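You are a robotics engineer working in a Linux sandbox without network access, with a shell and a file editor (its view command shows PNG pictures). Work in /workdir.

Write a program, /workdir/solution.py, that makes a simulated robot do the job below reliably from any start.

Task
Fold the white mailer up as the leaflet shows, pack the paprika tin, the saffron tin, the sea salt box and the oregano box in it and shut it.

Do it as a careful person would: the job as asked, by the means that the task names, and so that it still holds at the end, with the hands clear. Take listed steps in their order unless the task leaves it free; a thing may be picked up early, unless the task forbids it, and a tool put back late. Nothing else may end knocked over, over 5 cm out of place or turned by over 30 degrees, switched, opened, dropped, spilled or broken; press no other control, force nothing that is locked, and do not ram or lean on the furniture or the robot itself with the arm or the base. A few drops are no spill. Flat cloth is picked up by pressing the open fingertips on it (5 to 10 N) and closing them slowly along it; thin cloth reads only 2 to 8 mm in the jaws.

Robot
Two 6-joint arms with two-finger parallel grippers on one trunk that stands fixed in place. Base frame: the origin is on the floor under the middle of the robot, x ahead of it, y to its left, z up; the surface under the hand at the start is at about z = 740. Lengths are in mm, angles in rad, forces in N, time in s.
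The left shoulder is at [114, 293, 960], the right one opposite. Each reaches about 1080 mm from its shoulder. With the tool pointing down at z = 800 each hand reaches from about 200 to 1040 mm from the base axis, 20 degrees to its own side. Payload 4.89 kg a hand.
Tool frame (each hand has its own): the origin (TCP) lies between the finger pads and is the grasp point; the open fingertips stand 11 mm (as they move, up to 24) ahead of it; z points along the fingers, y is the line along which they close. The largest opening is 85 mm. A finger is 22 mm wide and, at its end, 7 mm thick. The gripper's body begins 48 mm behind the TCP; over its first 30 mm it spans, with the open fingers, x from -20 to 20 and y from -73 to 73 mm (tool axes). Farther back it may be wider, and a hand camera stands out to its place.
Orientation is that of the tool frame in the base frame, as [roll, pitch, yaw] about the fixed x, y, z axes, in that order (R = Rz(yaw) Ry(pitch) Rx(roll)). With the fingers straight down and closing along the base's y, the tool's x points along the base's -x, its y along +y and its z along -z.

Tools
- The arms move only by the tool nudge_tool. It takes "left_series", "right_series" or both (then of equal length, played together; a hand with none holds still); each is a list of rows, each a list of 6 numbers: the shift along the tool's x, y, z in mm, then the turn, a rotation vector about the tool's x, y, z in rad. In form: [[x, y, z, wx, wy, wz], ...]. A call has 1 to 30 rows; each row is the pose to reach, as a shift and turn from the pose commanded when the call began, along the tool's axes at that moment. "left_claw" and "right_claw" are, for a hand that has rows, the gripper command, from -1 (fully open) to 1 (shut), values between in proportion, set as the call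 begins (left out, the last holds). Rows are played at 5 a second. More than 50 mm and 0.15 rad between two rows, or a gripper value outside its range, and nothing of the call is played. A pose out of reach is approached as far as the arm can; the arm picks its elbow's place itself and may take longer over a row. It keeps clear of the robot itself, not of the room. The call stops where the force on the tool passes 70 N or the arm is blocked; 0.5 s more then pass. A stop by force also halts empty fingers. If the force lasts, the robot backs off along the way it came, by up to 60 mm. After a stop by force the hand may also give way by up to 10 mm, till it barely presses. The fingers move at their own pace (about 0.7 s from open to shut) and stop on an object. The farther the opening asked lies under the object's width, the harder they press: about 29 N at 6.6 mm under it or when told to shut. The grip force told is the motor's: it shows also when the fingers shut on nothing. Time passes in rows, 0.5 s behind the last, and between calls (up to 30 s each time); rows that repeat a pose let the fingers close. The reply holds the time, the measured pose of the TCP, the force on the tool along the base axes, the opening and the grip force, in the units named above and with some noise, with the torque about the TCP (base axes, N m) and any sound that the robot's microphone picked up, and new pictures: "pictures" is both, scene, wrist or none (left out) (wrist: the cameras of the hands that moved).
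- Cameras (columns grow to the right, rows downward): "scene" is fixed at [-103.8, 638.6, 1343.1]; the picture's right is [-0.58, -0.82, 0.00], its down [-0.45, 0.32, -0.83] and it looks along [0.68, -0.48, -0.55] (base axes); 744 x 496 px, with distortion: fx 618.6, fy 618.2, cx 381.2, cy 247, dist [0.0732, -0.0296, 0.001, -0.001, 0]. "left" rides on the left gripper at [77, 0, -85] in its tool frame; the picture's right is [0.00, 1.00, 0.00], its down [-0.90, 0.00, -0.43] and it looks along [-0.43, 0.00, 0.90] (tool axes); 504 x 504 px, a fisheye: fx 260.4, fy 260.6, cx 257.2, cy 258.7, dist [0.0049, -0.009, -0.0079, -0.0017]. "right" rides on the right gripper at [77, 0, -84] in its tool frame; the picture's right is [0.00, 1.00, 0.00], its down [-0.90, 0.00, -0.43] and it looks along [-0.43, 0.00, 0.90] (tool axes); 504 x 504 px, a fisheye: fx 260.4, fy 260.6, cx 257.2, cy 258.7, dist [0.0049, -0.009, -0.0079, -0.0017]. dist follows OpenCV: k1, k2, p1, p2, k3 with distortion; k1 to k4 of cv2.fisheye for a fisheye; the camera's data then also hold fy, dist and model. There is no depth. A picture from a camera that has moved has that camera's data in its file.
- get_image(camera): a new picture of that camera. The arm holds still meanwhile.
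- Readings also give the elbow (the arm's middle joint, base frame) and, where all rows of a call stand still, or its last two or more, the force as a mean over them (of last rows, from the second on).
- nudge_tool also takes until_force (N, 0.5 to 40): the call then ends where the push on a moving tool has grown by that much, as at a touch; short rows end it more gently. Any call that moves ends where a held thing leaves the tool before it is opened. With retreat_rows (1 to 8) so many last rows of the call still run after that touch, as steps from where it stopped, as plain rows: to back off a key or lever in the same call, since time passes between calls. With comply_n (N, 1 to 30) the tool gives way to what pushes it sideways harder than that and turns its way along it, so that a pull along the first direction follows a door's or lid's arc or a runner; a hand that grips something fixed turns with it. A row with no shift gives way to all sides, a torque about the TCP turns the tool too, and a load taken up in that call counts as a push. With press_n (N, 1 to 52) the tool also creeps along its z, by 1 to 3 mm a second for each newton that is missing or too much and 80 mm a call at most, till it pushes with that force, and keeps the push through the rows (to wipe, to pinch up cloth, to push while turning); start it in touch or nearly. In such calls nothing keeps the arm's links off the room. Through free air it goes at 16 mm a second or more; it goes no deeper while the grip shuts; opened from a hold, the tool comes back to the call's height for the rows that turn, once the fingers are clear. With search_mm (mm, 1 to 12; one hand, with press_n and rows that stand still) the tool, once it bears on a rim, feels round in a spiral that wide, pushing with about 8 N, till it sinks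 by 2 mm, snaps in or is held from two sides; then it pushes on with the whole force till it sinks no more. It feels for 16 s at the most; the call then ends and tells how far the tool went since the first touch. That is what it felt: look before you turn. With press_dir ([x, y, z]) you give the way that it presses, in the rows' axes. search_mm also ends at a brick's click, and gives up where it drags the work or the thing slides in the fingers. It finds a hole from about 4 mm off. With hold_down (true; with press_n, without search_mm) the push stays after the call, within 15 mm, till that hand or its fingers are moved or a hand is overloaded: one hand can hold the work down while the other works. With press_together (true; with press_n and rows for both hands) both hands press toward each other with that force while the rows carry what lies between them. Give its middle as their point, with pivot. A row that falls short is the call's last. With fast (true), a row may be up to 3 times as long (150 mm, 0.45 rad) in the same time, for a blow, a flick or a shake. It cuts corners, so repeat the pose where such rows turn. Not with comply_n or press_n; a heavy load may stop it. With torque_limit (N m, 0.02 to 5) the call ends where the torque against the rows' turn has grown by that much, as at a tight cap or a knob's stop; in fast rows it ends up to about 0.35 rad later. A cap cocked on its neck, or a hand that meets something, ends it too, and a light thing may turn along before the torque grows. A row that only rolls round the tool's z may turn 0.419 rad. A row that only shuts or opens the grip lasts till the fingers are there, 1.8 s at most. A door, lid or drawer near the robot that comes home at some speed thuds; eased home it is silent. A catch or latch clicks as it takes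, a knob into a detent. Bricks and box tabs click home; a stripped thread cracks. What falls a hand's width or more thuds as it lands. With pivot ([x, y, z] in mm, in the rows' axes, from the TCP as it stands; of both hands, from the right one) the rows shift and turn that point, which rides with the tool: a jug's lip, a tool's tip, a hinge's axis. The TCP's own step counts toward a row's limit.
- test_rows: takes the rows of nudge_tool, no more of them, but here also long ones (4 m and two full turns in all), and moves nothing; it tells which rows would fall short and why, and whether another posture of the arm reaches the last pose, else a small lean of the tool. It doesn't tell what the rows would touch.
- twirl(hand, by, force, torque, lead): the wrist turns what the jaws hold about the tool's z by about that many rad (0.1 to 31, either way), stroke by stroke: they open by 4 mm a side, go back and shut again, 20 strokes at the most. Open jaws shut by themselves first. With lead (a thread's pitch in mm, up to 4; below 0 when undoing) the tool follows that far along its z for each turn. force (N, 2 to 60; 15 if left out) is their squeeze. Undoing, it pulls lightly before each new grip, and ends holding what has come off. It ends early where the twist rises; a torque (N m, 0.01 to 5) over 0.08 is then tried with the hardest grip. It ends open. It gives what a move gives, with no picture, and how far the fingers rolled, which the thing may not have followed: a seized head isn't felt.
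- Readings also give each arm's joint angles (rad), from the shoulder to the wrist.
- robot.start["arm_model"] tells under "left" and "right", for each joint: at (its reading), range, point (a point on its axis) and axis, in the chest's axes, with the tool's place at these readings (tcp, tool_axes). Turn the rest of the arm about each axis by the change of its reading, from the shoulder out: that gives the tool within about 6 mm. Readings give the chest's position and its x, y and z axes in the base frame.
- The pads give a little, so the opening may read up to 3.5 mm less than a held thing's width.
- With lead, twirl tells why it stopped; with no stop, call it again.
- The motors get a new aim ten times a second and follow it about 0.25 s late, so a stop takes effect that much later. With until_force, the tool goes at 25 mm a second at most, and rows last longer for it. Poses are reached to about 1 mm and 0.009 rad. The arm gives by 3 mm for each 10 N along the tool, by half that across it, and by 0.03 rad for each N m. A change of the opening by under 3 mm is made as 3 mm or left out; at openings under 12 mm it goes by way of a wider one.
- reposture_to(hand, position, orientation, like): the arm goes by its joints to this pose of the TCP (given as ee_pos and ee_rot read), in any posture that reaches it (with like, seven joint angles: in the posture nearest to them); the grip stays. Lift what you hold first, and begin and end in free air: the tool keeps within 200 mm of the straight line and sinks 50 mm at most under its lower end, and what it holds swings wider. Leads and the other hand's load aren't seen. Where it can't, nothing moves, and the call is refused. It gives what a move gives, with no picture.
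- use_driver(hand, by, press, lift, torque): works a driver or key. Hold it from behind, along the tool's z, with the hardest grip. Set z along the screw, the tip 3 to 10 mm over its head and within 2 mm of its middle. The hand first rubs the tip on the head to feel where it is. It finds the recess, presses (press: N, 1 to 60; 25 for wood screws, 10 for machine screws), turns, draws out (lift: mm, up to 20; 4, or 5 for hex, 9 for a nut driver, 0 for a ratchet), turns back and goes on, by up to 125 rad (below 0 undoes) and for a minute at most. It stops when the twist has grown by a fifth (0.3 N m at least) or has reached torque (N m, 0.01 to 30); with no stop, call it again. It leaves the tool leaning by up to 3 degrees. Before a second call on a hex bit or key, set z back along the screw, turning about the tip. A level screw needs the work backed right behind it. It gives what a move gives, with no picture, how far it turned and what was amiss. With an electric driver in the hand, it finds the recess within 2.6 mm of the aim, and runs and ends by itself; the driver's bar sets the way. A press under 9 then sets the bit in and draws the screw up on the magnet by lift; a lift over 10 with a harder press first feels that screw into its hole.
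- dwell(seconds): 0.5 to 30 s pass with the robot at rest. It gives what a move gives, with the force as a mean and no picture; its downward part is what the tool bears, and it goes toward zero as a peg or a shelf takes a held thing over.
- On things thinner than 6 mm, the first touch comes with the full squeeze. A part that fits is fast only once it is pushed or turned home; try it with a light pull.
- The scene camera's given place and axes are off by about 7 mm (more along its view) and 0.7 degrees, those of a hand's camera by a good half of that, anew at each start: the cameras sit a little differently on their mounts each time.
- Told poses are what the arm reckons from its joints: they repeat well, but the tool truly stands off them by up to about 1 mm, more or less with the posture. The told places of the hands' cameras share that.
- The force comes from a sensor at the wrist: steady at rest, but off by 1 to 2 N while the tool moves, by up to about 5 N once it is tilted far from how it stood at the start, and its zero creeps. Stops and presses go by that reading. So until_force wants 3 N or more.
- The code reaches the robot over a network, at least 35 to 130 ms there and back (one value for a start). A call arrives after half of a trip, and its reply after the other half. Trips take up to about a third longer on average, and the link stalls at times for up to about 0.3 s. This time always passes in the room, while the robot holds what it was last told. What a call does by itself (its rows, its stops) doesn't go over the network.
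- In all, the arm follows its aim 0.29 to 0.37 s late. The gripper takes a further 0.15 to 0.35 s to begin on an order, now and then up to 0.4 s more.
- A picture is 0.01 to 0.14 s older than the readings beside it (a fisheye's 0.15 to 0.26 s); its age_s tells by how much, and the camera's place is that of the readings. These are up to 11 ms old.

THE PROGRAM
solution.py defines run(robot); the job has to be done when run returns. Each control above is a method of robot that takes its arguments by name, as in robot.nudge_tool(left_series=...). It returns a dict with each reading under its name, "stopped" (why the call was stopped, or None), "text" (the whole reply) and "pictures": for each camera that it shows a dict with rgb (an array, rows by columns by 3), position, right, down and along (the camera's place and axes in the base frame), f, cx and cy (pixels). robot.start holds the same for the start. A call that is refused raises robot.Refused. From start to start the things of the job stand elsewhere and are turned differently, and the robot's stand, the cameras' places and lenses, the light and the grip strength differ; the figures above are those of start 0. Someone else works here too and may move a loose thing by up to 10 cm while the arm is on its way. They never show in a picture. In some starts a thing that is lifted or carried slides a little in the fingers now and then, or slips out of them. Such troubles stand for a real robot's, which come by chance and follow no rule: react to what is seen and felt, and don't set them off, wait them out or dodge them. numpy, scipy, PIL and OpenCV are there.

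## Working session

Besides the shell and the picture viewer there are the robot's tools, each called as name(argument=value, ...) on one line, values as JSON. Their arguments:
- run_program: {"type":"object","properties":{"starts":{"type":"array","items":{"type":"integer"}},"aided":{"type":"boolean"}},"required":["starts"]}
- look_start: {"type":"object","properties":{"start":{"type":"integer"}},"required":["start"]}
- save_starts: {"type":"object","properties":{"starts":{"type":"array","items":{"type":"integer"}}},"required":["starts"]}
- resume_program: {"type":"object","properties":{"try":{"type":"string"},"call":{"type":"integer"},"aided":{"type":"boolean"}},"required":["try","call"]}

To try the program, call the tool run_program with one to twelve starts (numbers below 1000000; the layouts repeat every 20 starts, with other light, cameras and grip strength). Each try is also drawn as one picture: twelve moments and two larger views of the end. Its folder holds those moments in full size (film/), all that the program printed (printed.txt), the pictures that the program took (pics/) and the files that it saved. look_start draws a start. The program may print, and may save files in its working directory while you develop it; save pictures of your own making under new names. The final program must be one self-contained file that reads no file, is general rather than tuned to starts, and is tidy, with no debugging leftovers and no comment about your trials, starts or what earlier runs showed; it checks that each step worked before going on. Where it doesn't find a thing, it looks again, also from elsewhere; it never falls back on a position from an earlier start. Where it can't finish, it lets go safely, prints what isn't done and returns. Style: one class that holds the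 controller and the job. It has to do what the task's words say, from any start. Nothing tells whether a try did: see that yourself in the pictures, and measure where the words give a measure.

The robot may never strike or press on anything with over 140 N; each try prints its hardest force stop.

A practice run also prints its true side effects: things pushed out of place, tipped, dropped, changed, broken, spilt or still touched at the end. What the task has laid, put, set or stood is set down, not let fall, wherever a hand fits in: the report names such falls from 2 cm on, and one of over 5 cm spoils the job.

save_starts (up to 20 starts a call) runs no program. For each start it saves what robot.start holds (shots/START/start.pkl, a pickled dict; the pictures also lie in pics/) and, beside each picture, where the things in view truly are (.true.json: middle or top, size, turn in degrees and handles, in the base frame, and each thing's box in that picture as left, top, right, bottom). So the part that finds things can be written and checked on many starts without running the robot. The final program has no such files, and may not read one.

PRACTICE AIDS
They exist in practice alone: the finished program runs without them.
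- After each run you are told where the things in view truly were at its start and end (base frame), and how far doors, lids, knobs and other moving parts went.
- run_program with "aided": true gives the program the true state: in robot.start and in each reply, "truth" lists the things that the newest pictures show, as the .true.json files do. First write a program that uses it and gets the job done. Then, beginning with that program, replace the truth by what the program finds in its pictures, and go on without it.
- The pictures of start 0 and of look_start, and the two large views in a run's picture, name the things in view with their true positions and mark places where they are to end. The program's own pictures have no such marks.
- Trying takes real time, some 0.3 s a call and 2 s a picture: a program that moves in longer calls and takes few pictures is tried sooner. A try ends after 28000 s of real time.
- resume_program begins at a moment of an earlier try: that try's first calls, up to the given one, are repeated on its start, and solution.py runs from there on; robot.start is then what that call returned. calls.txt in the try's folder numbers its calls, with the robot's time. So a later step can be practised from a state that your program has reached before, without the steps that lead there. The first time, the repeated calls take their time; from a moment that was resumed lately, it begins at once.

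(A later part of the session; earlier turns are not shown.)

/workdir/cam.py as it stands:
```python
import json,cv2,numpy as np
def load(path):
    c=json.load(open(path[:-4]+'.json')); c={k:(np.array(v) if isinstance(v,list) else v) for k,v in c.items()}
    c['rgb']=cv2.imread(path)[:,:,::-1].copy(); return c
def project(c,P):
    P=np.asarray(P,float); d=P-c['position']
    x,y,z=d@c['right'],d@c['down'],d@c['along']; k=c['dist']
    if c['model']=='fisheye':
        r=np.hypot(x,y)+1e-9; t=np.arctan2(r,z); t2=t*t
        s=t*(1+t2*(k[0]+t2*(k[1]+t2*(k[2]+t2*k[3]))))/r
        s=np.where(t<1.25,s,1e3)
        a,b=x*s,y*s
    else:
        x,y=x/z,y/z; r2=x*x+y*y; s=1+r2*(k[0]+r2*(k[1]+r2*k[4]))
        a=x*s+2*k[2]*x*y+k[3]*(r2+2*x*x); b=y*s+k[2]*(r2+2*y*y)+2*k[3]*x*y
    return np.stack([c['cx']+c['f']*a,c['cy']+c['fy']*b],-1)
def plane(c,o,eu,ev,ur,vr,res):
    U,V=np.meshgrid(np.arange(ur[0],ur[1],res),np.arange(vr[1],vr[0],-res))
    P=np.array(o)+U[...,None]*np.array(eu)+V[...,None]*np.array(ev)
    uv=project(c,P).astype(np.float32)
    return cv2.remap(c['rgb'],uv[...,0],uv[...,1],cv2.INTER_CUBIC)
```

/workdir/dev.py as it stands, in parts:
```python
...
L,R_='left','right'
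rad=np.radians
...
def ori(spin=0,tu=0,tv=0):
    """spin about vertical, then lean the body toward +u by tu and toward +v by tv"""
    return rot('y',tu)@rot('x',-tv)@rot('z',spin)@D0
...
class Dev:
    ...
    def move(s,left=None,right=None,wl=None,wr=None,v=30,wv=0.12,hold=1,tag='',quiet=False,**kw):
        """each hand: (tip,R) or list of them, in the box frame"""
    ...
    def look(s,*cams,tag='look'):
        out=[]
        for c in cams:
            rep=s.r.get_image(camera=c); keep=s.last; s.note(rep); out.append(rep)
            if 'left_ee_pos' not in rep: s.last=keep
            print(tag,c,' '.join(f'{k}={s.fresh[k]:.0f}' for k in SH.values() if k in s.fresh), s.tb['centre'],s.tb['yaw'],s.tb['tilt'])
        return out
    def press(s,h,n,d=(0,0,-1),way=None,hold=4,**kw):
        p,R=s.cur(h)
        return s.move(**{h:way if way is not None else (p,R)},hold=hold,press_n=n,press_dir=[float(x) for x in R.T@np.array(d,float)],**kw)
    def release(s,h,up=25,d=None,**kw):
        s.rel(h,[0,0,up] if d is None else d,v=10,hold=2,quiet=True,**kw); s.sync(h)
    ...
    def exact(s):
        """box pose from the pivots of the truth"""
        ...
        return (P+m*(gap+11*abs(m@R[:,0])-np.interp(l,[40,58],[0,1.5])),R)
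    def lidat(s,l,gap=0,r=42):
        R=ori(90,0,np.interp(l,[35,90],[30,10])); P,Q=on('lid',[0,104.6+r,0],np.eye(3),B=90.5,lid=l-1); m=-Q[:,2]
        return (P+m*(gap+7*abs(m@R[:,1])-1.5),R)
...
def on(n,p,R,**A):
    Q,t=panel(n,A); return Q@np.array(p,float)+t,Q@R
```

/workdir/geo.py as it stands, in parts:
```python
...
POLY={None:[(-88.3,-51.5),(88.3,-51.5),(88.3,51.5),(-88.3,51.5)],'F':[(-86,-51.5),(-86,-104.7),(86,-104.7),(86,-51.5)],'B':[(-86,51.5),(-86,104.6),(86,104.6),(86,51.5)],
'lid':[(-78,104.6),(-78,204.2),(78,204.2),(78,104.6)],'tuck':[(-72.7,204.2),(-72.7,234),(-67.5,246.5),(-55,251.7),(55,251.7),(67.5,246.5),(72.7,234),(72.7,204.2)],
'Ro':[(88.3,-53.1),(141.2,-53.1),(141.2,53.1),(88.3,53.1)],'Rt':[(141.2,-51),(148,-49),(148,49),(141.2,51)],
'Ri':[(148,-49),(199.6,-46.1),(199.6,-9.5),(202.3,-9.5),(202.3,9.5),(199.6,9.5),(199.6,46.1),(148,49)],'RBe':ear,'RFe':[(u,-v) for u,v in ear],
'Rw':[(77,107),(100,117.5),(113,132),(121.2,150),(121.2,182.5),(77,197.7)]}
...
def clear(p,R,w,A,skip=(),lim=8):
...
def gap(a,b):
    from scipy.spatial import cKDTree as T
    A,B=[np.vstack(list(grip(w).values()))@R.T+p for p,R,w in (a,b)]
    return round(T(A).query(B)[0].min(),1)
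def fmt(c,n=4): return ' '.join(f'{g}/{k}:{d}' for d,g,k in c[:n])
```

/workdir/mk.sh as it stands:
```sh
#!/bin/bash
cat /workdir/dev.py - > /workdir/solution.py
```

View /workdir/runs/037_start13/film.png

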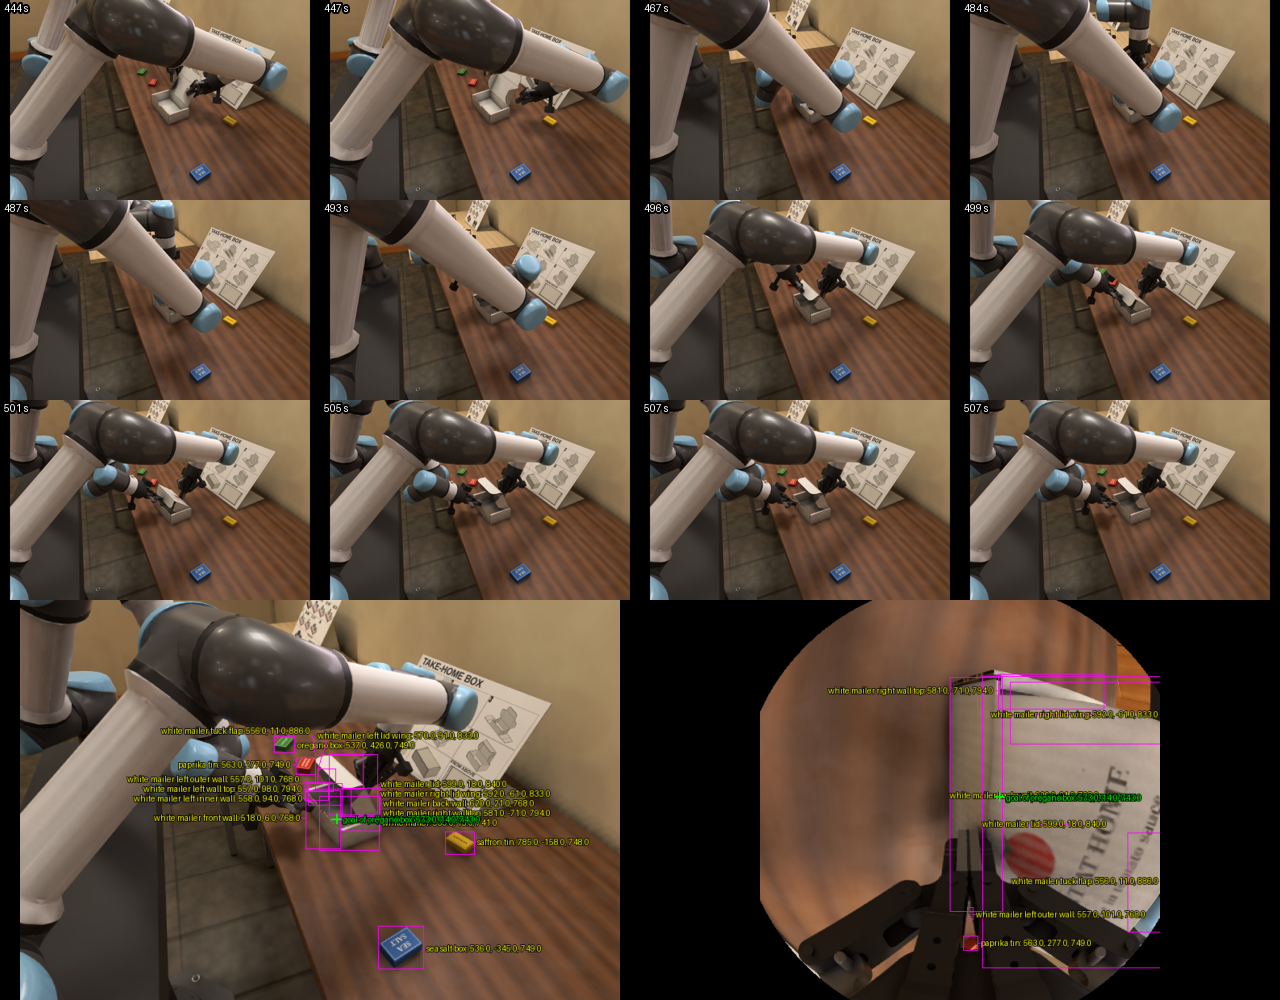

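```bash
cd /workdir; ls runs/037_start13 runs/037_start13/pics | tr '\n' ' '; echo; sed -n '183,203p' runs/037_start13/calls.txt; head -5 runs/037_start13/calls.txt; cat runs/037_start13/pics/$(ls runs/037_start13/pics | grep json | head -1) | head -c 900
```

```text
runs/037_start13: calls.txt film film.png pics printed.txt solution.py  runs/037_start13/pics: 236_left.json 236_left.png 236_right.json 236_right.png 236_scene.json 236_scene.png 243_left.json 243_left.png 244_left.json 244_left.png 244_scene.json 244_scene.png 247_left.json 247_left.png 247_scene.json 247_scene.png 249_left.json 249_left.png 249_scene.json 249_scene.png 250_left.json 250_left.png 250_scene.json 250_scene.png 252_left.json 252_left.png 253_left.json 253_left.png 253_scene.json 253_scene.png 254_right.json 254_right.png 254_scene.json 254_scene.png 255_left.json 255_left.png 255_scene.json 255_scene.png 256_left.json 256_left.png 256_scene.json 256_scene.png 257_left.json 257_left.png 257_scene.json 257_scene.png 258_left.json 258_left.png 258_scene.json 258_scene.png 259_left.json 259_left.png 259_scene.json 259_scene.png 
183 442.7 s nudge_tool
184 444.4 s nudge_tool
185 447.1 s nudge_tool
186 449.1 s nudge_tool
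187 450.9 s nudge_tool
188 452.8 s nudge_tool
189 455.2 s nudge_tool
190 457.3 s nudge_tool
191 459.3 s nudge_tool
192 461.5 s nudge_tool
193 467.4 s nudge_tool
194 470.3 s nudge_tool
195 473.1 s nudge_tool
196 475.0 s nudge_tool
197 479.4 s nudge_tool
198 484.1 s nudge_tool
199 487.1 s nudge_tool
200 489.2 s nudge_tool
201 489.2 s get_image
202 492.7 s nudge_tool
203 496.4 s nudge_tool
1 3.5 s nudge_tool
2 5.1 s nudge_tool
3 7.2 s nudge_tool
4 9.7 s nudge_tool
5 11.7 s nudge_tool
{"position": [609.1, 273.4, 884.1], "right": [0.8605, 0.1485, -0.4871], "down": [0.5018, -0.4114, 0.7609], "along": [-0.0873, -0.8993, -0.4286], "f": 260.4, "cx": 257.2, "cy": 258.7, "fy": 260.6, "dist": [0.0049, -0.009, -0.0079, -0.0017], "model": "fisheye", "age_s": 0.24}
```

```bash
cd /workdir; python3 - <<'EOF'
import re
s=open('dev.py').read()
s=s.replace("    def lidat(s","""    def corner(s,l,T,tv,w,d2=30,gap=0):
        R=ori(-90,0,tv); P,Q=on('tuck',[0,204.2+d2,0],np.eye(3),B=90,lid=l,tuck=T); m=-Q[:,2]
        f=np.array([0,-np.cos(rad(tv)),np.sin(rad(tv))]); a=-R[:,2]
        return (P-f*w/2+m*(gap-min(0,7*f@m,(14*f+8*a)@m)),R)
    def cornertv(s,l,T,w,d2=30):
        a=np.array([np.sin(rad(l)),-np.cos(rad(l))]); b=np.array([-np.sin(rad(l+T)),np.cos(rad(l+T))])
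        d2=d2+1.35*np.tan(rad(T/2)); k=a@b*d2; d1=k+np.sqrt(k*k-d2*d2+w*w); y=a*d1-b*d2
        return -np.degrees(np.arctan2(y[1],y[0]))
    def lidpt(s,l,tv,w,r):
        R=ori(-90,0,tv); P,Q=on('lid',[0,104.6+r,0],np.eye(3),B=90,lid=l); m=-Q[:,2]
        f=np.array([0,-np.cos(rad(tv)),np.sin(rad(tv))]); a=-R[:,2]
        return (P+f*w/2-m*min(0,-7*f@m,(-14*f+8*a)@m),R)
    def lidat(s""")
open('dev.py','w').write(s)
EOF
cat > t1.py <<'EOF'
from geo import *
s=Dev.__new__(Dev)
A0=dict(F=90,B=90,Lo=90,Lt=90,Li=90,Ro=90,Rt=90,Ri=90,LFe=90,RFe=90,LBe=90,RBe=90,Lw=90,Rw=90)
hold=(np.array([76,-22,60.]),ori(90,30,0),0)
for l,T,tv in ((-30,55,30),(0,62,22),(14,69,14),(24,77,8),(34,85,2)):
    p,R=s.corner(l,T,tv,44); print(l,np.round(p,1),fmt(clear(p,R,44,dict(A0,lid=l,tuck=T))),gap((p,R,44),hold))
for bs in ((np.array([0,61,44.]),ori(90,0,25),0),(np.array([0,61,40.]),ori(90,25,28),0),(np.array([0,62,40.]),ori(90,15,35),0)):
  print(fmt(clear(*bs,dict(A0,lid=30,tuck=80))))
  for l,T in ((34,85),(45,98),(55,110),(62,112),(68,110)):
    tv=s.cornertv(l,T,36); p,R=s.corner(l,T,tv,36); print(l,round(tv),np.round(p,1),fmt(clear(p,R,36,dict(A0,lid=l,tuck=T))),gap((p,R,36),bs))
  for l in (68,80,90):
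    p,R=s.lidpt(l,-12,60,66); print(l,np.round(p,1),fmt(clear(p,R,60,dict(A0,lid=l,tuck=100 if l<90 else 89))),gap((p,R,60),bs))
EOF
python3 t1.py
```

```text
-30 [  0.  112.5 159.2] pad-/tuck:-0.0 105.6
0 [  0.   46.4 161.7] pad-/tuck:-0.0 66.6
14 [  0.   19.1 150.8] pad-/tuck:0.0 58.3
24 [  0.    3.1 138. ] pad-/tuck:0.0 pad+/lid:7.0 48.5
34 [  0.   -9.1 122.9] pad-/tuck:-0.0 pad+/lid:4.5 40.4
pad+/lid:0.2 pad+/B:1.8
34 -4 [  0.  -13.1 124.9] pad+/lid:0.0 pad-/tuck:-0.0 pad+/tuck:7.7 18.0
45 -15 [  0.  -20.7 106.5] pad+/lid:-0.0 pad-/tuck:-0.0 29.0
55 -21 [  0.  -22.4  89.5] pad+/lid:0.0 pad-/tuck:0.0 35.3
62 -28 [  0.  -25.   79.8] pad+/lid:0.0 pad-/tuck:0.0 44.9
68 -34 [  0.  -28.4  72. ] pad+/lid:0.0 pad-/tuck:-0.0 pad-/F:3.5 56.7
68 [  0.  -38.5  74.2] pad+/lid:-0.0 30.2
80 [  0.  -42.6  61. ] pad+/lid:0.0 33.8
90 [  0.  -43.8  49.6] pad+/lid:0.0 35.2
pad+/B:-0.5 pad+/lid:0.1
34 -4 [  0.  -13.1 124.9] pad+/lid:0.0 pad-/tuck:-0.0 pad+/tuck:7.7 34.8
45 -15 [  0.  -20.7 106.5] pad+/lid:-0.0 pad-/tuck:-0.0 41.9
55 -21 [  0.  -22.4  89.5] pad+/lid:0.0 pad-/tuck:0.0 45.2
62 -28 [  0.  -25.   79.8] pad+/lid:0.0 pad-/tuck:0.0 53.1
68 -34 [  0.  -28.4  72. ] pad+/lid:0.0 pad-/tuck:-0.0 pad-/F:3.5 60.3
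68 [  0.  -38.5  74.2] pad+/lid:-0.0 40.3
80 [  0.  -42.6  61. ] pad+/lid:0.0 43.9
90 [  0.  -43.8  49.6] pad+/lid:0.0 44.8
pad+/B:2.3 pad+/lid:2.5
34 -4 [  0.  -13.1 124.9] pad+/lid:0.0 pad-/tuck:-0.0 pad+/tuck:7.7 37.3
45 -15 [  0.  -20.7 106.5] pad+/lid:-0.0 pad-/tuck:-0.0 48.6
55 -21 [  0.  -22.4  89.5] pad+/lid:0.0 pad-/tuck:0.0 54.8
62 -28 [  0.  -25.   79.8] pad+/lid:0.0 pad-/tuck:0.0 62.3
68 -34 [  0.  -28.4  72. ] pad+/lid:0.0 pad-/tuck:-0.0 pad-/F:3.5 68.1
68 [  0.  -38.5  74.2] pad+/lid:-0.0 49.9
80 [  0.  -42.6  61. ] pad+/lid:0.0 53.6
90 [  0.  -43.8  49.6] pad+/lid:0.0 54.6
```

```bash
cd /workdir; ./mk.sh <<'EOF'
def run(robot):
    s=Dev(robot); s.exact(); s.w[L]=22; s.w[R_]=0
    def A(l,gap=0): return s.corner(l,np.interp(l,[-30,0,14,34],[55,62,69,85]),np.interp(l,[-30,0,34],[30,22,2]),44,28,gap)
    p,R=A(-30,15)
    s.move(left=[(p+[0,-10,55],R),(p,R)],wl=44,quiet=True)
    s.move(left=[A(l) for l in np.linspace(-30,14,9)],v=12,pictures='wrist',tag='l14')
    s.release(R_,40); s.look('left'); s.exact()
    s.move(left=[A(l) for l in np.linspace(14,34,5)],v=8,pictures='both',tag='l34')
    R=ori(90,15,35)
    s.move(right=[([120,30,130],ori(90,25,10)),([60,100,110],R),([0,80,50],R),([0,61,40],R)],pictures='both',tag='stop')
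    s.exact()
    def C(l,w=36):
        T=np.interp(l,[34,45,55,62,70],[85,98,110,112,108]); return s.corner(l,T,s.cornertv(l,T,w,27),w,27)
    s.move(left=C(34),wl=36,hold=3,pictures='wrist',tag='w36')
    for a,b in ((34,48),(48,58),(58,64),(64,69)): s.move(left=[C(l) for l in np.linspace(a,b,4)],v=5,pictures='wrist',tag=f'l{b}')
    s.move(left=[s.lidpt(71,-20,36,64),s.lidpt(73,-5,36,64)],v=4,pictures='both',tag='lid')
    s.move(left=[s.lidpt(l,0,36,64) for l in (76,80)],v=3,pictures='wrist',tag='l80')
    s.move(left=[s.lidpt(l,5,36,64) for l in (85,90)],v=3,pictures='both',tag='l90')
    s.press(L,15,hold=15,pictures='both',tag='press')
    s.release(L,60); s.look('left','scene')
    robot.dwell(seconds=20); s.look('scene')
EOF
```

```text
(no output)
```

resume_program(try="037_start13", call=196, aided=true)

```text
start 13: the program ran to its end; ended at 531 s after 20 calls; force stops 0; side effects: none; picture: runs/039_start13/film.png
truly, at the start (base frame, mm): white mailer middle [554.0, 11.0, 741.0], turned -80.0 degrees; paprika tin middle [562.0, 277.0, 749.0], turned 56.0 degrees; white mailer inside top [558.0, 12.0, 743.0], turned -80.0 degrees; saffron tin middle [785.0, -158.0, 748.0], turned -69.0 degrees; sea salt box middle [536.0, -345.0, 749.0], turned -167.0 degrees; oregano box middle [537.0, 426.0, 749.0], turned -129.0 degrees; white mailer left inner wall middle [524.0, 183.0, 741.0], turned to -0.0 degrees (shut 90.0, open 0.0); white mailer left wall top middle [529.0, 154.0, 741.0], turned to -0.0 degrees (shut 90.0, open 0.0); white mailer right inner wall middle [585.0, -160.0, 741.0], turned to -0.0 degrees (shut 90.0, open 0.0); white mailer right wall top middle [580.0, -131.0, 741.0], turned to -0.0 degrees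 (shut 90.0, open 0.0); white mailer left outer wall middle [534.0, 125.0, 741.0], turned to -0.0 degrees (shut 90.0, open 0.0); white mailer left back ear middle [611.0, 130.0, 741.0], turned to 0.0 degrees (shut 90.0, open 0.0); white mailer right back ear middle [648.0, -81.0, 741.0], turned to 0.0 degrees (shut 90.0, open 0.0); white mailer right outer wall middle [574.0, -102.0, 741.0], turned to -0.0 degrees (shut 90.0, open 0.0); white mailer right lid wing middle [724.0, -56.0, 741.0], turned to 0.0 degrees (shut 90.0, open 0.0); white mailer left front ear middle [460.0, 104.0, 741.0], turned to -0.0 degrees (shut 90.0, open 0.0)
truly, at the end (base frame, mm): white mailer middle [568.0, 24.0, 741.0], turned -75.0 degrees; paprika tin middle [563.0, 277.0, 749.0], turned 56.0 degrees; saffron tin middle [785.0, -158.0, 748.0], turned -69.0 degrees; sea salt box middle [536.0, -345.0, 749.0], turned -167.0 degrees; white mailer back wall middle [617.0, 38.0, 768.0], turned to 91.4 degrees (shut 90.0, open 0.0); white mailer lid middle [568.0, 25.0, 792.0], turned to 91.2 degrees (shut 90.0, open 0.0); white mailer tuck flap middle [520.0, 12.0, 767.0], turned to 88.3 degrees (shut 90.0, open 0.0); white mailer front wall middle [518.0, 11.0, 768.0], turned to 89.0 degrees (shut 90.0, open 0.0); white mailer right back ear middle [617.0, -50.0, 766.0], turned to 89.4 degrees (shut 90.0, open 0.0); white mailer right wall top middle [590.0, -58.0, 794.0], turned to 94.6 degrees (shut 90.0, open 0.0); white mailer right lid wing middle [588.0, -50.0, 773.0], turned to 89.3 degrees (shut 90.0, open 0.0); white mailer left wall top middle [546.0, 107.0, 794.0], turned to 94.5 degrees (shut 90.0, open 0.0); white mailer left lid wing middle [548.0, 98.0, 773.0], turned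 to 92.0 degrees (shut 90.0, open 0.0); white mailer right inner wall middle [589.0, -54.0, 768.0], turned to 84.6 degrees (shut 90.0, open 0.0); white mailer right outer wall middle [591.0, -61.0, 768.0], turned to 89.5 degrees (shut 90.0, open 0.0); white mailer left inner wall middle [547.0, 103.0, 768.0], turned to 84.7 degrees (shut 90.0, open 0.0)
truly, parts that move: white mailer left inner wall turns from 90 (shut) to 0 (open) degrees: -0 at the start, -0 to 84.7 on the way, 84.7 at the end; white mailer left wall top turns from 90 (shut) to 0 (open) degrees: -0 at the start, -0 to 94.7 on the way, 94.5 at the end; white mailer right inner wall turns from 90 (shut) to 0 (open) degrees: -0 at the start, -0 to 84.6 on the way, 84.6 at the end; white mailer right wall top turns from 90 (shut) to 0 (open) degrees: -0 at the start, -0 to 94.7 on the way, 94.6 at the end; white mailer left outer wall turns from 90 (shut) to 0 (open) degrees: -0 at the start, -0 to 89.5 on the way, 89.5 at the end; white mailer left back ear turns from 90 (shut) to 0 (open) degrees: 0 at the start, 0 to 0 on the way, 0 at the end; white mailer right back ear turns from 90 (shut) to 0 (open) degrees: 0 at the start, 0 to 89.4 on the way, 89.4 at the end; white mailer right outer wall turns from 90 (shut) to 0 (open) degrees: -0 at the start, -0 to 90.1 on the way, 89.5 at the end
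   box [568.   17.7] -80.7 10
l14     L 0.1,21.8,151.4 F -1.1,0.6,0.9 w44 (r -0,-3,29) | Li=85 Lt=95 Rt=95 Ro=90 F=90 B=91 lid=11 tuck=71 Lw=92 Rw=90 box=568,18,-81,0
look left Li=85 Lt=95 Rt=95 Ro=90 F=90 B=91 lid=11 tuck=71 Lw=92 Rw=90 [568.0, 18.0, 741.0] -81.0 0
   box [568.2  17.7] -80.6 9
l34     L -0.4,-6.3,124.9 F -0.1,-0.2,2.7 w44 | Li=85 Lt=95 Rt=95 Ro=90 F=90 B=91 lid=32 tuck=81 Lw=92 Rw=96 box=572,23,-75,0
stop    R -0.9,61.1,40.7 F -0.4,-0.1,0.4 w0 | Li=85 Lt=95 Ri=84 Rt=95 Ro=90 B=91 lid=29 tuck=86 RBe=89 Lw=92 Rw=89 box=570,23,-74,0
   box [569.9  23. ] -74.1 10
w36     L -0.0,-10.0,124.5 F 0.3,-0.4,2.3 w38 | Li=85 Lt=95 Ri=84 Rt=95 Ro=90 B=91 lid=30 tuck=87 RBe=89 Lw=92 Rw=89 box=569,25,-75,0
l48     L -0.7,-19.7,102.6 F -0.9,-3.0,3.9 w37 | Lt=95 Ri=84 Rt=95 Ro=90 F=90 B=91 lid=44 tuck=99 RBe=89 Lw=92 Rw=89 box=569,26,-75,0
l58     L -0.5,-22.4,87.8 F 1.2,-4.0,4.4 w38 | Lt=95 Ri=84 Rt=95 Ro=90 F=90 B=91 lid=54 tuck=107 RBe=89 Lw=92 Rw=89 box=570,26,-75,0
l64     L -0.5,-25.9,79.3 F 0.5,-2.9,3.0 w38 | Lt=95 Ri=84 Rt=95 Ro=90 F=90 B=91 lid=60 tuck=107 RBe=89 Lw=92 Rw=89 box=570,25,-75,0
l69     L -0.8,-28.7,72.3 F 0.4,-2.1,2.1 w38 | Lt=95 Ri=84 Rt=95 Ro=90 F=90 B=91 lid=66 tuck=106 RBe=89 Lw=92 Rw=89 box=570,26,-75,0
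lid     L 0.2,-27.2,75.6 F -0.1,-1.1,0.8 w36 STOP:stopped in row 6 (left hand): the held thing left the tool; the commanded pose is now the  | Li=85 Lt=95 Ri=84 Rt=95 Ro=90 F=89 B=91 lid=68 tuck=103 RBe=89 Lw=92 Rw=89 box=570,25,-75,0
l80     L -0.1,-29.2,69.0 F -0.9,-2.3,4.6 w37 | Li=85 Lt=95 Ri=84 Rt=95 Ro=90 F=89 B=91 lid=76 tuck=100 RBe=89 Lw=92 Rw=89 box=570,25,-75,0
l90     L -0.3,-30.5,58.8 F -0.1,-1.3,3.1 w36 | Li=85 Lt=95 Ri=84 Rt=95 Ro=90 F=89 B=91 lid=88 tuck=92 RBe=89 Lw=92 Rw=89 box=570,25,-75,0
press   L -0.0,-26.7,51.7 F -2.3,3.7,12.2 w38 | Li=85 Lt=94 Ri=85 Rt=95 F=89 B=92 lid=91 tuck=88 LFe=89 RBe=89 Lw=92 Rw=89 box=569,25,-75,0
look left Li=85 Lt=94 Ri=85 Rt=95 Ro=90 F=89 B=91 lid=91 tuck=88 RBe=89 Lw=92 Rw=89 [568.0, 24.0, 741.0] -75.0 0
look scene Li=85 Lt=94 Ri=85 Rt=95 Ro=90 F=89 B=91 lid=91 tuck=88 RBe=89 Lw=92 Rw=89 [568.0, 24.0, 741.0] -75.0 0
look scene Li=85 Lt=94 Ri=85 Rt=95 Ro=90 F=89 B=91 lid=91 tuck=88 RBe=89 Lw=92 Rw=89 [568.0, 24.0, 741.0] -75.0 0
```

View /workdir/runs/039_start13/film.png

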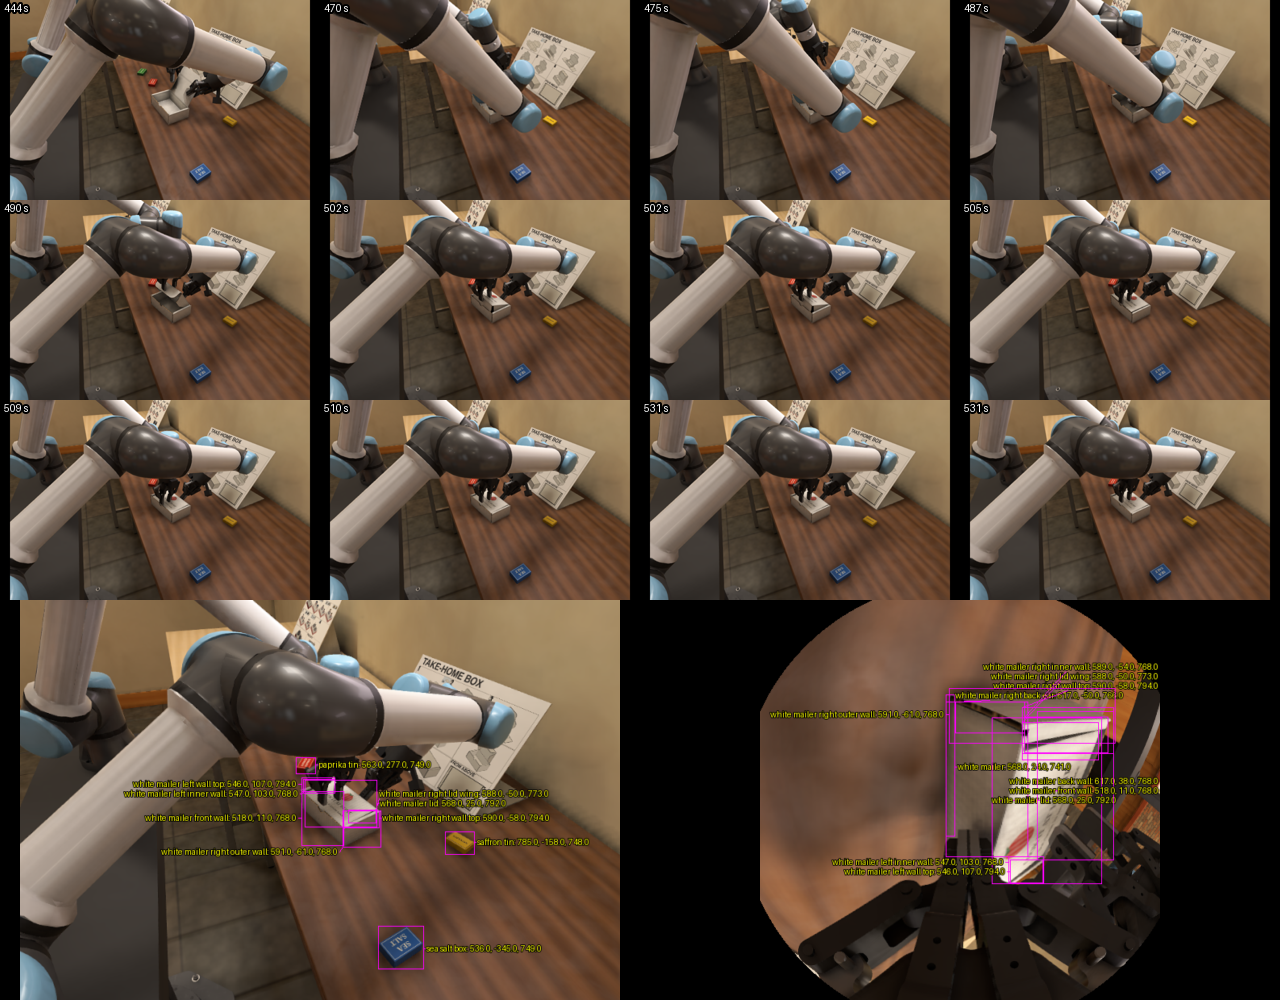

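```bash
cd /workdir; ls shots/0 shots/0/pics; python3 - <<'EOF'
import json,glob,pickle,numpy as np
for k in range(20):
    T={}
    for f in glob.glob(f'shots/{k}/pics/*.true.json'):
        t=json.load(open(f)); t=t['things'] if isinstance(t,dict) else t
        for x in t: T[x['name']]=x
    s=pickle.load(open(f'shots/{k}/start.pkl','rb'))
    if k==0: print([n for n in T]); print(T['white mailer']); print(list(s))
    g=lambda n:(','.join(str(int(v)) for v in T[n].get('centre',T[n].get('top'))[:2])+f"/{int(T[n].get('yaw',0))}") if n in T else '-'
    print(k,'box',g('white mailer'),T['white mailer']['centre'][2],'|',*[g(n) for n in ('paprika tin','oregano box','saffron tin','sea salt box')],'|',[g(n) for n in T if 'mailer' not in n and 'goal' not in n and n not in ('paprika tin','oregano box','saffron tin','sea salt box')],np.round(s['left_ee_pos']),np.round(s['right_ee_pos']),np.round(s['chest position']))
EOF
```

```text
shots/0:
pics
start.pkl

shots/0/pics:
000_left.json
000_left.png
000_left.true.json
000_right.json
000_right.png
000_right.true.json
000_scene.json
000_scene.png
000_scene.true.json
['white mailer', 'paprika tin', 'white mailer inside', 'saffron tin', 'sea salt box', 'oregano box', 'white mailer left inner wall', 'white mailer left wall top', 'white mailer right back ear', 'white mailer right lid wing', 'white mailer left outer wall', 'white mailer left front ear', 'white mailer right outer wall', 'white mailer right wall top', 'white mailer right inner wall', 'white mailer back wall']
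{'name': 'white mailer', 'centre': [468.0, 108.0, 741.0], 'size': [176.0, 103.0, 3.0], 'yaw': -96.0, 'tilt': 0, 'foot_top_z': [740.0, 743.0], 'box': [16, 161, 103, 245]}
['stopped', 'text', 'time_s', 'left_ee_pos', 'left_ee_rot', 'left_force', 'left_wrist_torque', 'left_width', 'left_grip_force', 'left_joint angles', 'left_elbow', 'right_ee_pos', 'right_ee_rot', 'right_force', 'right_wrist_torque', 'right_width', 'right_grip_force', 'right_joint angles', 'right_elbow', 'chest position', 'chest axes', 'pictures', 'arm_model']
0 box 468,108/-96 741.0 | 585,433/-142 397,443/154 560,-94/-84 543,-170/179 | [] [478. 451. 998.] [ 560.  -22. 1076.] [  0.  -0. 960.]
1 box 505,11/-162 741.0 | 454,182/133 587,233/-4 396,-352/56 549,-394/104 | [] [688. 293. 980.] [ 656. -369. 1062.] [  0.   0. 960.]
2 box 476,-63/-147 741.0 | 609,169/-75 341,177/-5 421,-370/-19 375,-235/-10 | [] [ 665.  244. 1007.] [ 504. -247. 1023.] [  0.  -0. 960.]
3 box 526,-101/52 741.0 | 316,283/40 538,238/-67 347,-370/-82 472,-383/75 | [] [629. 214. 985.] [ 527. -289.  995.] [ -0.   0. 960.]
4 box 483,-97/-58 741.0 | 514,173/-94 467,314/80 390,-323/-54 639,-319/-96 | [] [ 548.  116. 1048.] [ 554. -340. 1004.] [ -0.  -0. 960.]
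5 box 484,-52/-105 741.0 | 471,355/-150 620,182/-131 396,-334/-162 498,-296/-43 | [] [538. 157. 976.] [ 639. -334. 1071.] [  0.   0. 960.]
6 box 510,165/-93 741.0 | 683,343/15 519,418/-26 511,-145/78 588,-286/52 | [] [626. 484. 980.] [ 538. -158. 1077.] [ -0.  -0. 960.]
7 box 652,24/-99 741.0 | 540,337/152 683,389/119 654,-232/-51 507,-342/-172 | [] [ 581.  310. 1060.] [ 651. -209. 1040.] [  0.  -0. 960.]
8 box 484,-50/-131 741.0 | 327,63/48 398,167/46 309,-327/-10 321,-240/108 | [] [ 531.  181. 1038.] [ 507. -317.  974.] [  0.  -0. 960.]
9 box 537,98/-94 741.0 | 496,457/2 632,428/28 468,-190/79 644,-163/106 | [] [ 543.  366. 1026.] [ 539. -154. 1002.] [ -0.   0. 960.]
10 box 475,51/-115 741.0 | 383,439/139 462,326/-143 430,-283/115 556,-190/-133 | [] [ 642.  319. 1034.] [ 671. -222.  997.] [ -0.   0. 960.]
11 box 418,-33/-87 741.0 | 329,220/-48 440,227/53 467,-361/-160 577,-259/-51 | [] [ 613.  148. 1032.] [ 620. -409. 1052.] [ -0.  -0. 960.]
12 box 411,-1/-65 741.0 | 500,258/-156 629,322/22 495,-295/66 402,-248/7 | [] [ 585.  236. 1075.] [ 600. -180.  983.] [  0.   0. 960.]
13 box 554,11/-80 741.0 | 562,277/56 537,426/-129 785,-158/-69 536,-345/-167 | [] [ 543.  290. 1043.] [ 674. -229. 1056.] [ -0.  -0. 960.]
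14 box 474,42/-56 741.0 | 372,309/-86 513,307/9 506,-258/-120 386,-207/-52 | [] [ 504.  244. 1041.] [ 696. -278. 1045.] [  0.   0. 960.]
15 box 459,-85/-86 741.0 | 491,190/59 670,147/-2 552,-343/71 590,-267/177 | [] [ 545.  132. 1056.] [ 619. -451. 1069.] [  0.   0. 960.]
16 box 439,82/-110 741.0 | 380,422/-139 509,385/-172 345,-214/127 625,-151/-88 | [] [582. 340. 979.] [555. -80. 997.] [  0.   0. 960.]
17 box 417,-10/-97 741.0 | 515,223/-89 386,269/-78 512,-234/-95 352,-267/-55 | [] [ 532.  176. 1043.] [ 553. -253. 1000.] [ -0.  -0. 960.]
18 box 403,29/-107 741.0 | 345,223/-153 415,362/83 552,-268/-14 601,-196/160 | [] [ 641.  353. 1078.] [ 592. -237.  998.] [ -0.   0. 960.]
19 box 527,-2/-29 741.0 | 578,342/-75 477,386/-31 398,-227/-153 523,-185/130 | [] [650. 415. 974.] [ 611. -223. 1046.] [ -0.  -0. 960.]
```

```bash
cd /workdir; cat > t2.py <<'EOF'
from cam import *
from geo import POLY
import glob,sys
ims=[]
res=3.2
for k in range(20):
    T={}
    for f in glob.glob(f'shots/{k}/pics/*.true.json'):
        t=json.load(open(f)); t=t['things'] if isinstance(t,dict) else t
        for x in t: T[x['name']]=x
    X,Y=np.meshgrid(np.arange(1150,150,-res),np.arange(600,-600,-res),indexing='ij'); P=np.stack([X,Y,X*0+740],-1)
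    im=np.zeros(X.shape+(3,),np.uint8); best=np.full(X.shape,1e9)
    for n in ('scene','left','right'):
        c=load(f'shots/{k}/pics/000_{n}.png'); uv=project(c,P).astype(np.float32); h,w=c['rgb'].shape[:2]
        ok=(uv[...,0]>0)&(uv[...,0]<w-1)&(uv[...,1]>0)&(uv[...,1]<h-1)&((P-c['position'])@c['along']>50)
        if n!='scene': ok&=(np.hypot(uv[...,0]-252,uv[...,1]-252)<245)&(uv[...,1]<300)
        d=np.linalg.norm(P-c['position'],axis=-1)*(0.3 if n=='scene' else 1); ok&=d<best
        im[ok]=cv2.remap(c['rgb'],uv[...,0],uv[...,1],cv2.INTER_LINEAR)[ok]; best[ok]=d[ok]
    b=T['white mailer']; a=np.radians(b['yaw']); R=np.array([[np.cos(a),-np.sin(a)],[np.sin(a),np.cos(a)]])
    px=lambda p:np.round(np.c_[(600-p[:,1])/res,(1150-p[:,0])/res]).astype(np.int32)
    for p in POLY.values(): cv2.polylines(im,[px(np.array(p)@R.T+b['centre'][:2])],True,(0,255,255))
    for x in range(200,1101,100): cv2.line(im,(0,int((1150-x)/res)),(8,int((1150-x)/res)),(255,255,0)); cv2.putText(im,str(x//100),(10,int((1150-x)/res)+4),0,.35,(255,255,0))
    cv2.putText(im,str(k),(330,20),0,.7,(0,255,0),2); ims.append(im)
for j in (0,1):
    cv2.imwrite(f'v/lay{j}.png',np.vstack([np.hstack((ims[j*10:j*10+10]+[ims[0]*0]*2)[i*4:i*4+4]) for i in range(3)])[:,:,::-1])
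EOF
python3 t2.py
```

```text
(no output)
```

View /workdir/v/lay0.png

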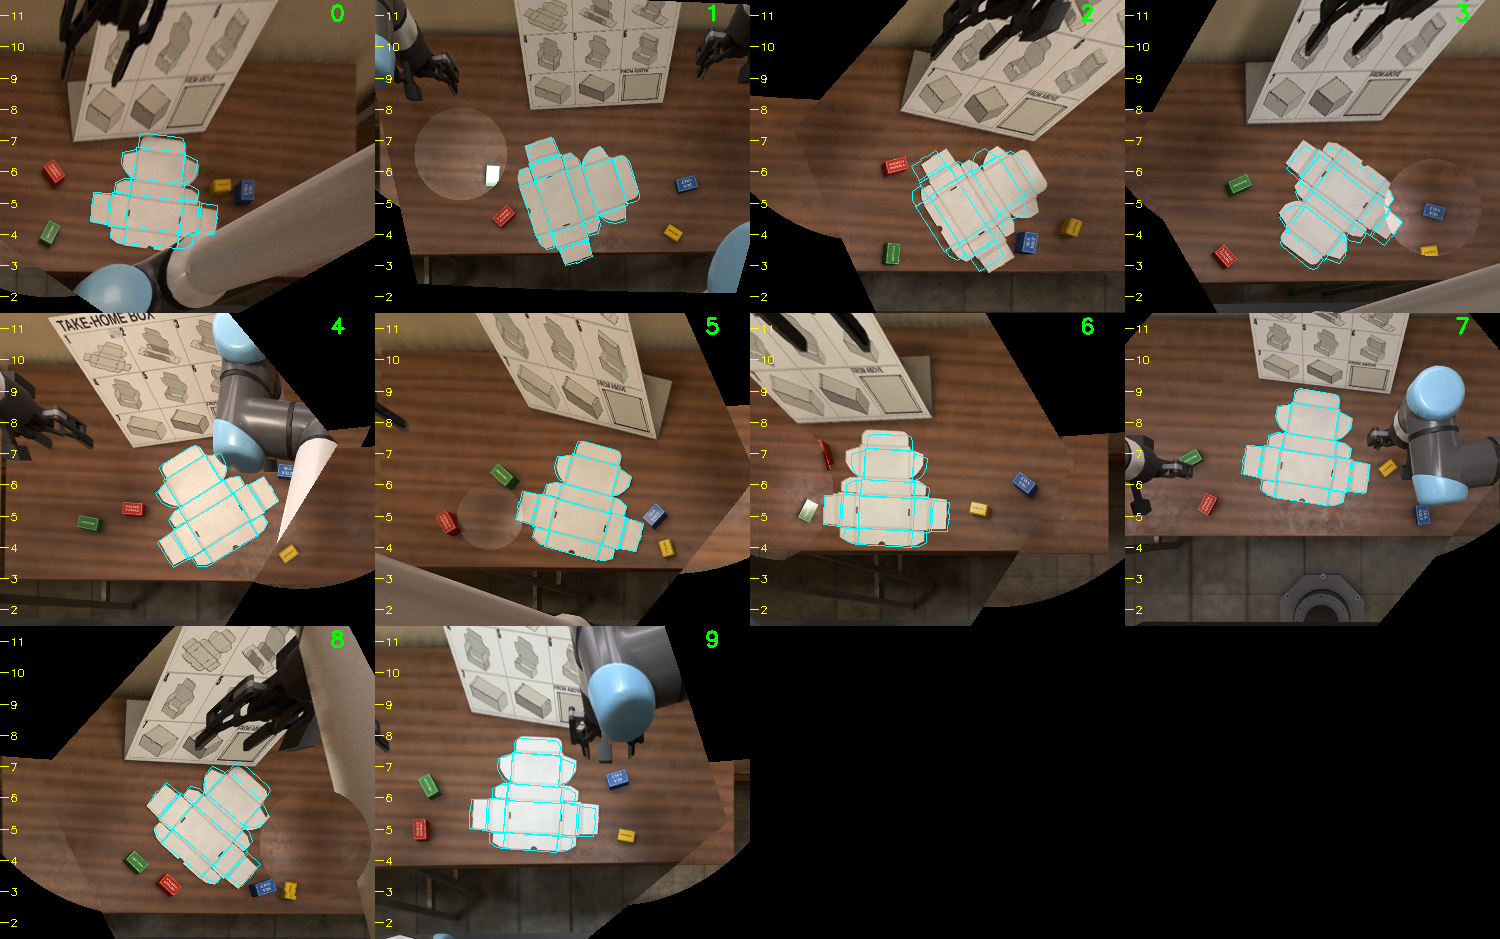

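View /workdir/v/lay1.png

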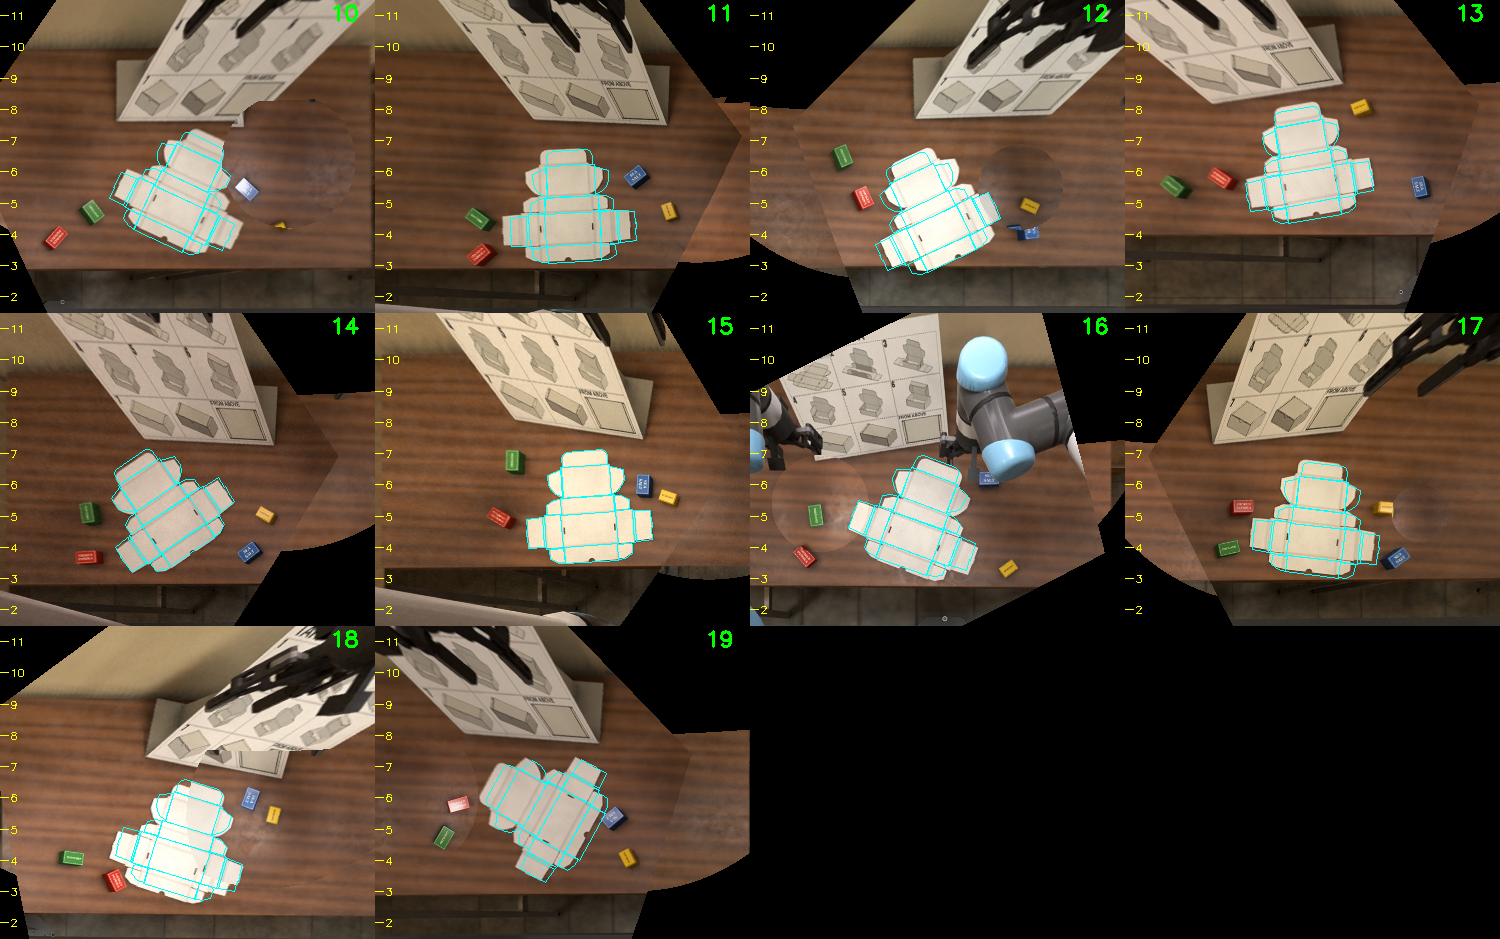

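```bash
cd /workdir; cat > t3.py <<'EOF'
from cam import *
import glob
crops=[]
for k in range(20):
  for n in ('left','right'):
    c=load(f'shots/{k}/pics/000_{n}.png'); t=json.load(open(f'shots/{k}/pics/000_{n}.true.json')); t=t['things'] if isinstance(t,dict) else t
    row=f'{k}{n[0]}'
    hsv=cv2.cvtColor(c['rgb'],cv2.COLOR_RGB2HSV)
    for x in t:
        if x['name'] in ('paprika tin','oregano box','saffron tin','sea salt box'):
            a=np.radians(x['yaw']); eu=np.array([np.cos(a),np.sin(a),0]); ev=np.array([-np.sin(a),np.cos(a),0]); o=np.array([*x['centre'][:2],759])
            uv=project(c,o)
            if uv[1]>290 or np.hypot(*(uv-252))>235: continue
            im=plane(c,o,eu,ev,(-60,60),(-45,45),0.8); 
            p=plane(c,o,eu,ev,(-20,20),(-12,12),1); h=np.median(cv2.cvtColor(p,cv2.COLOR_RGB2HSV).reshape(-1,3),0)
            im=im.copy(); cv2.putText(im,row+' %d %d %d'%tuple(h),(2,12),0,.4,(255,255,255)); 
            g=plane(c,o-[0,0,19],eu,ev,(-60,60),(-45,45),2); h=np.median(cv2.cvtColor(g,cv2.COLOR_RGB2HSV).reshape(-1,3),0); cv2.putText(im,'%d %d %d'%tuple(h),(2,108),0,.4,(255,255,255))
            crops.append(im)
while len(crops)%10: crops.append(crops[0]*0)
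cv2.imwrite('v/a.png',np.vstack([np.hstack(crops[i:i+10]) for i in range(0,len(crops),10)])[:,:,::-1])
EOF
python3 t3.py
```

```text
(no output)
```

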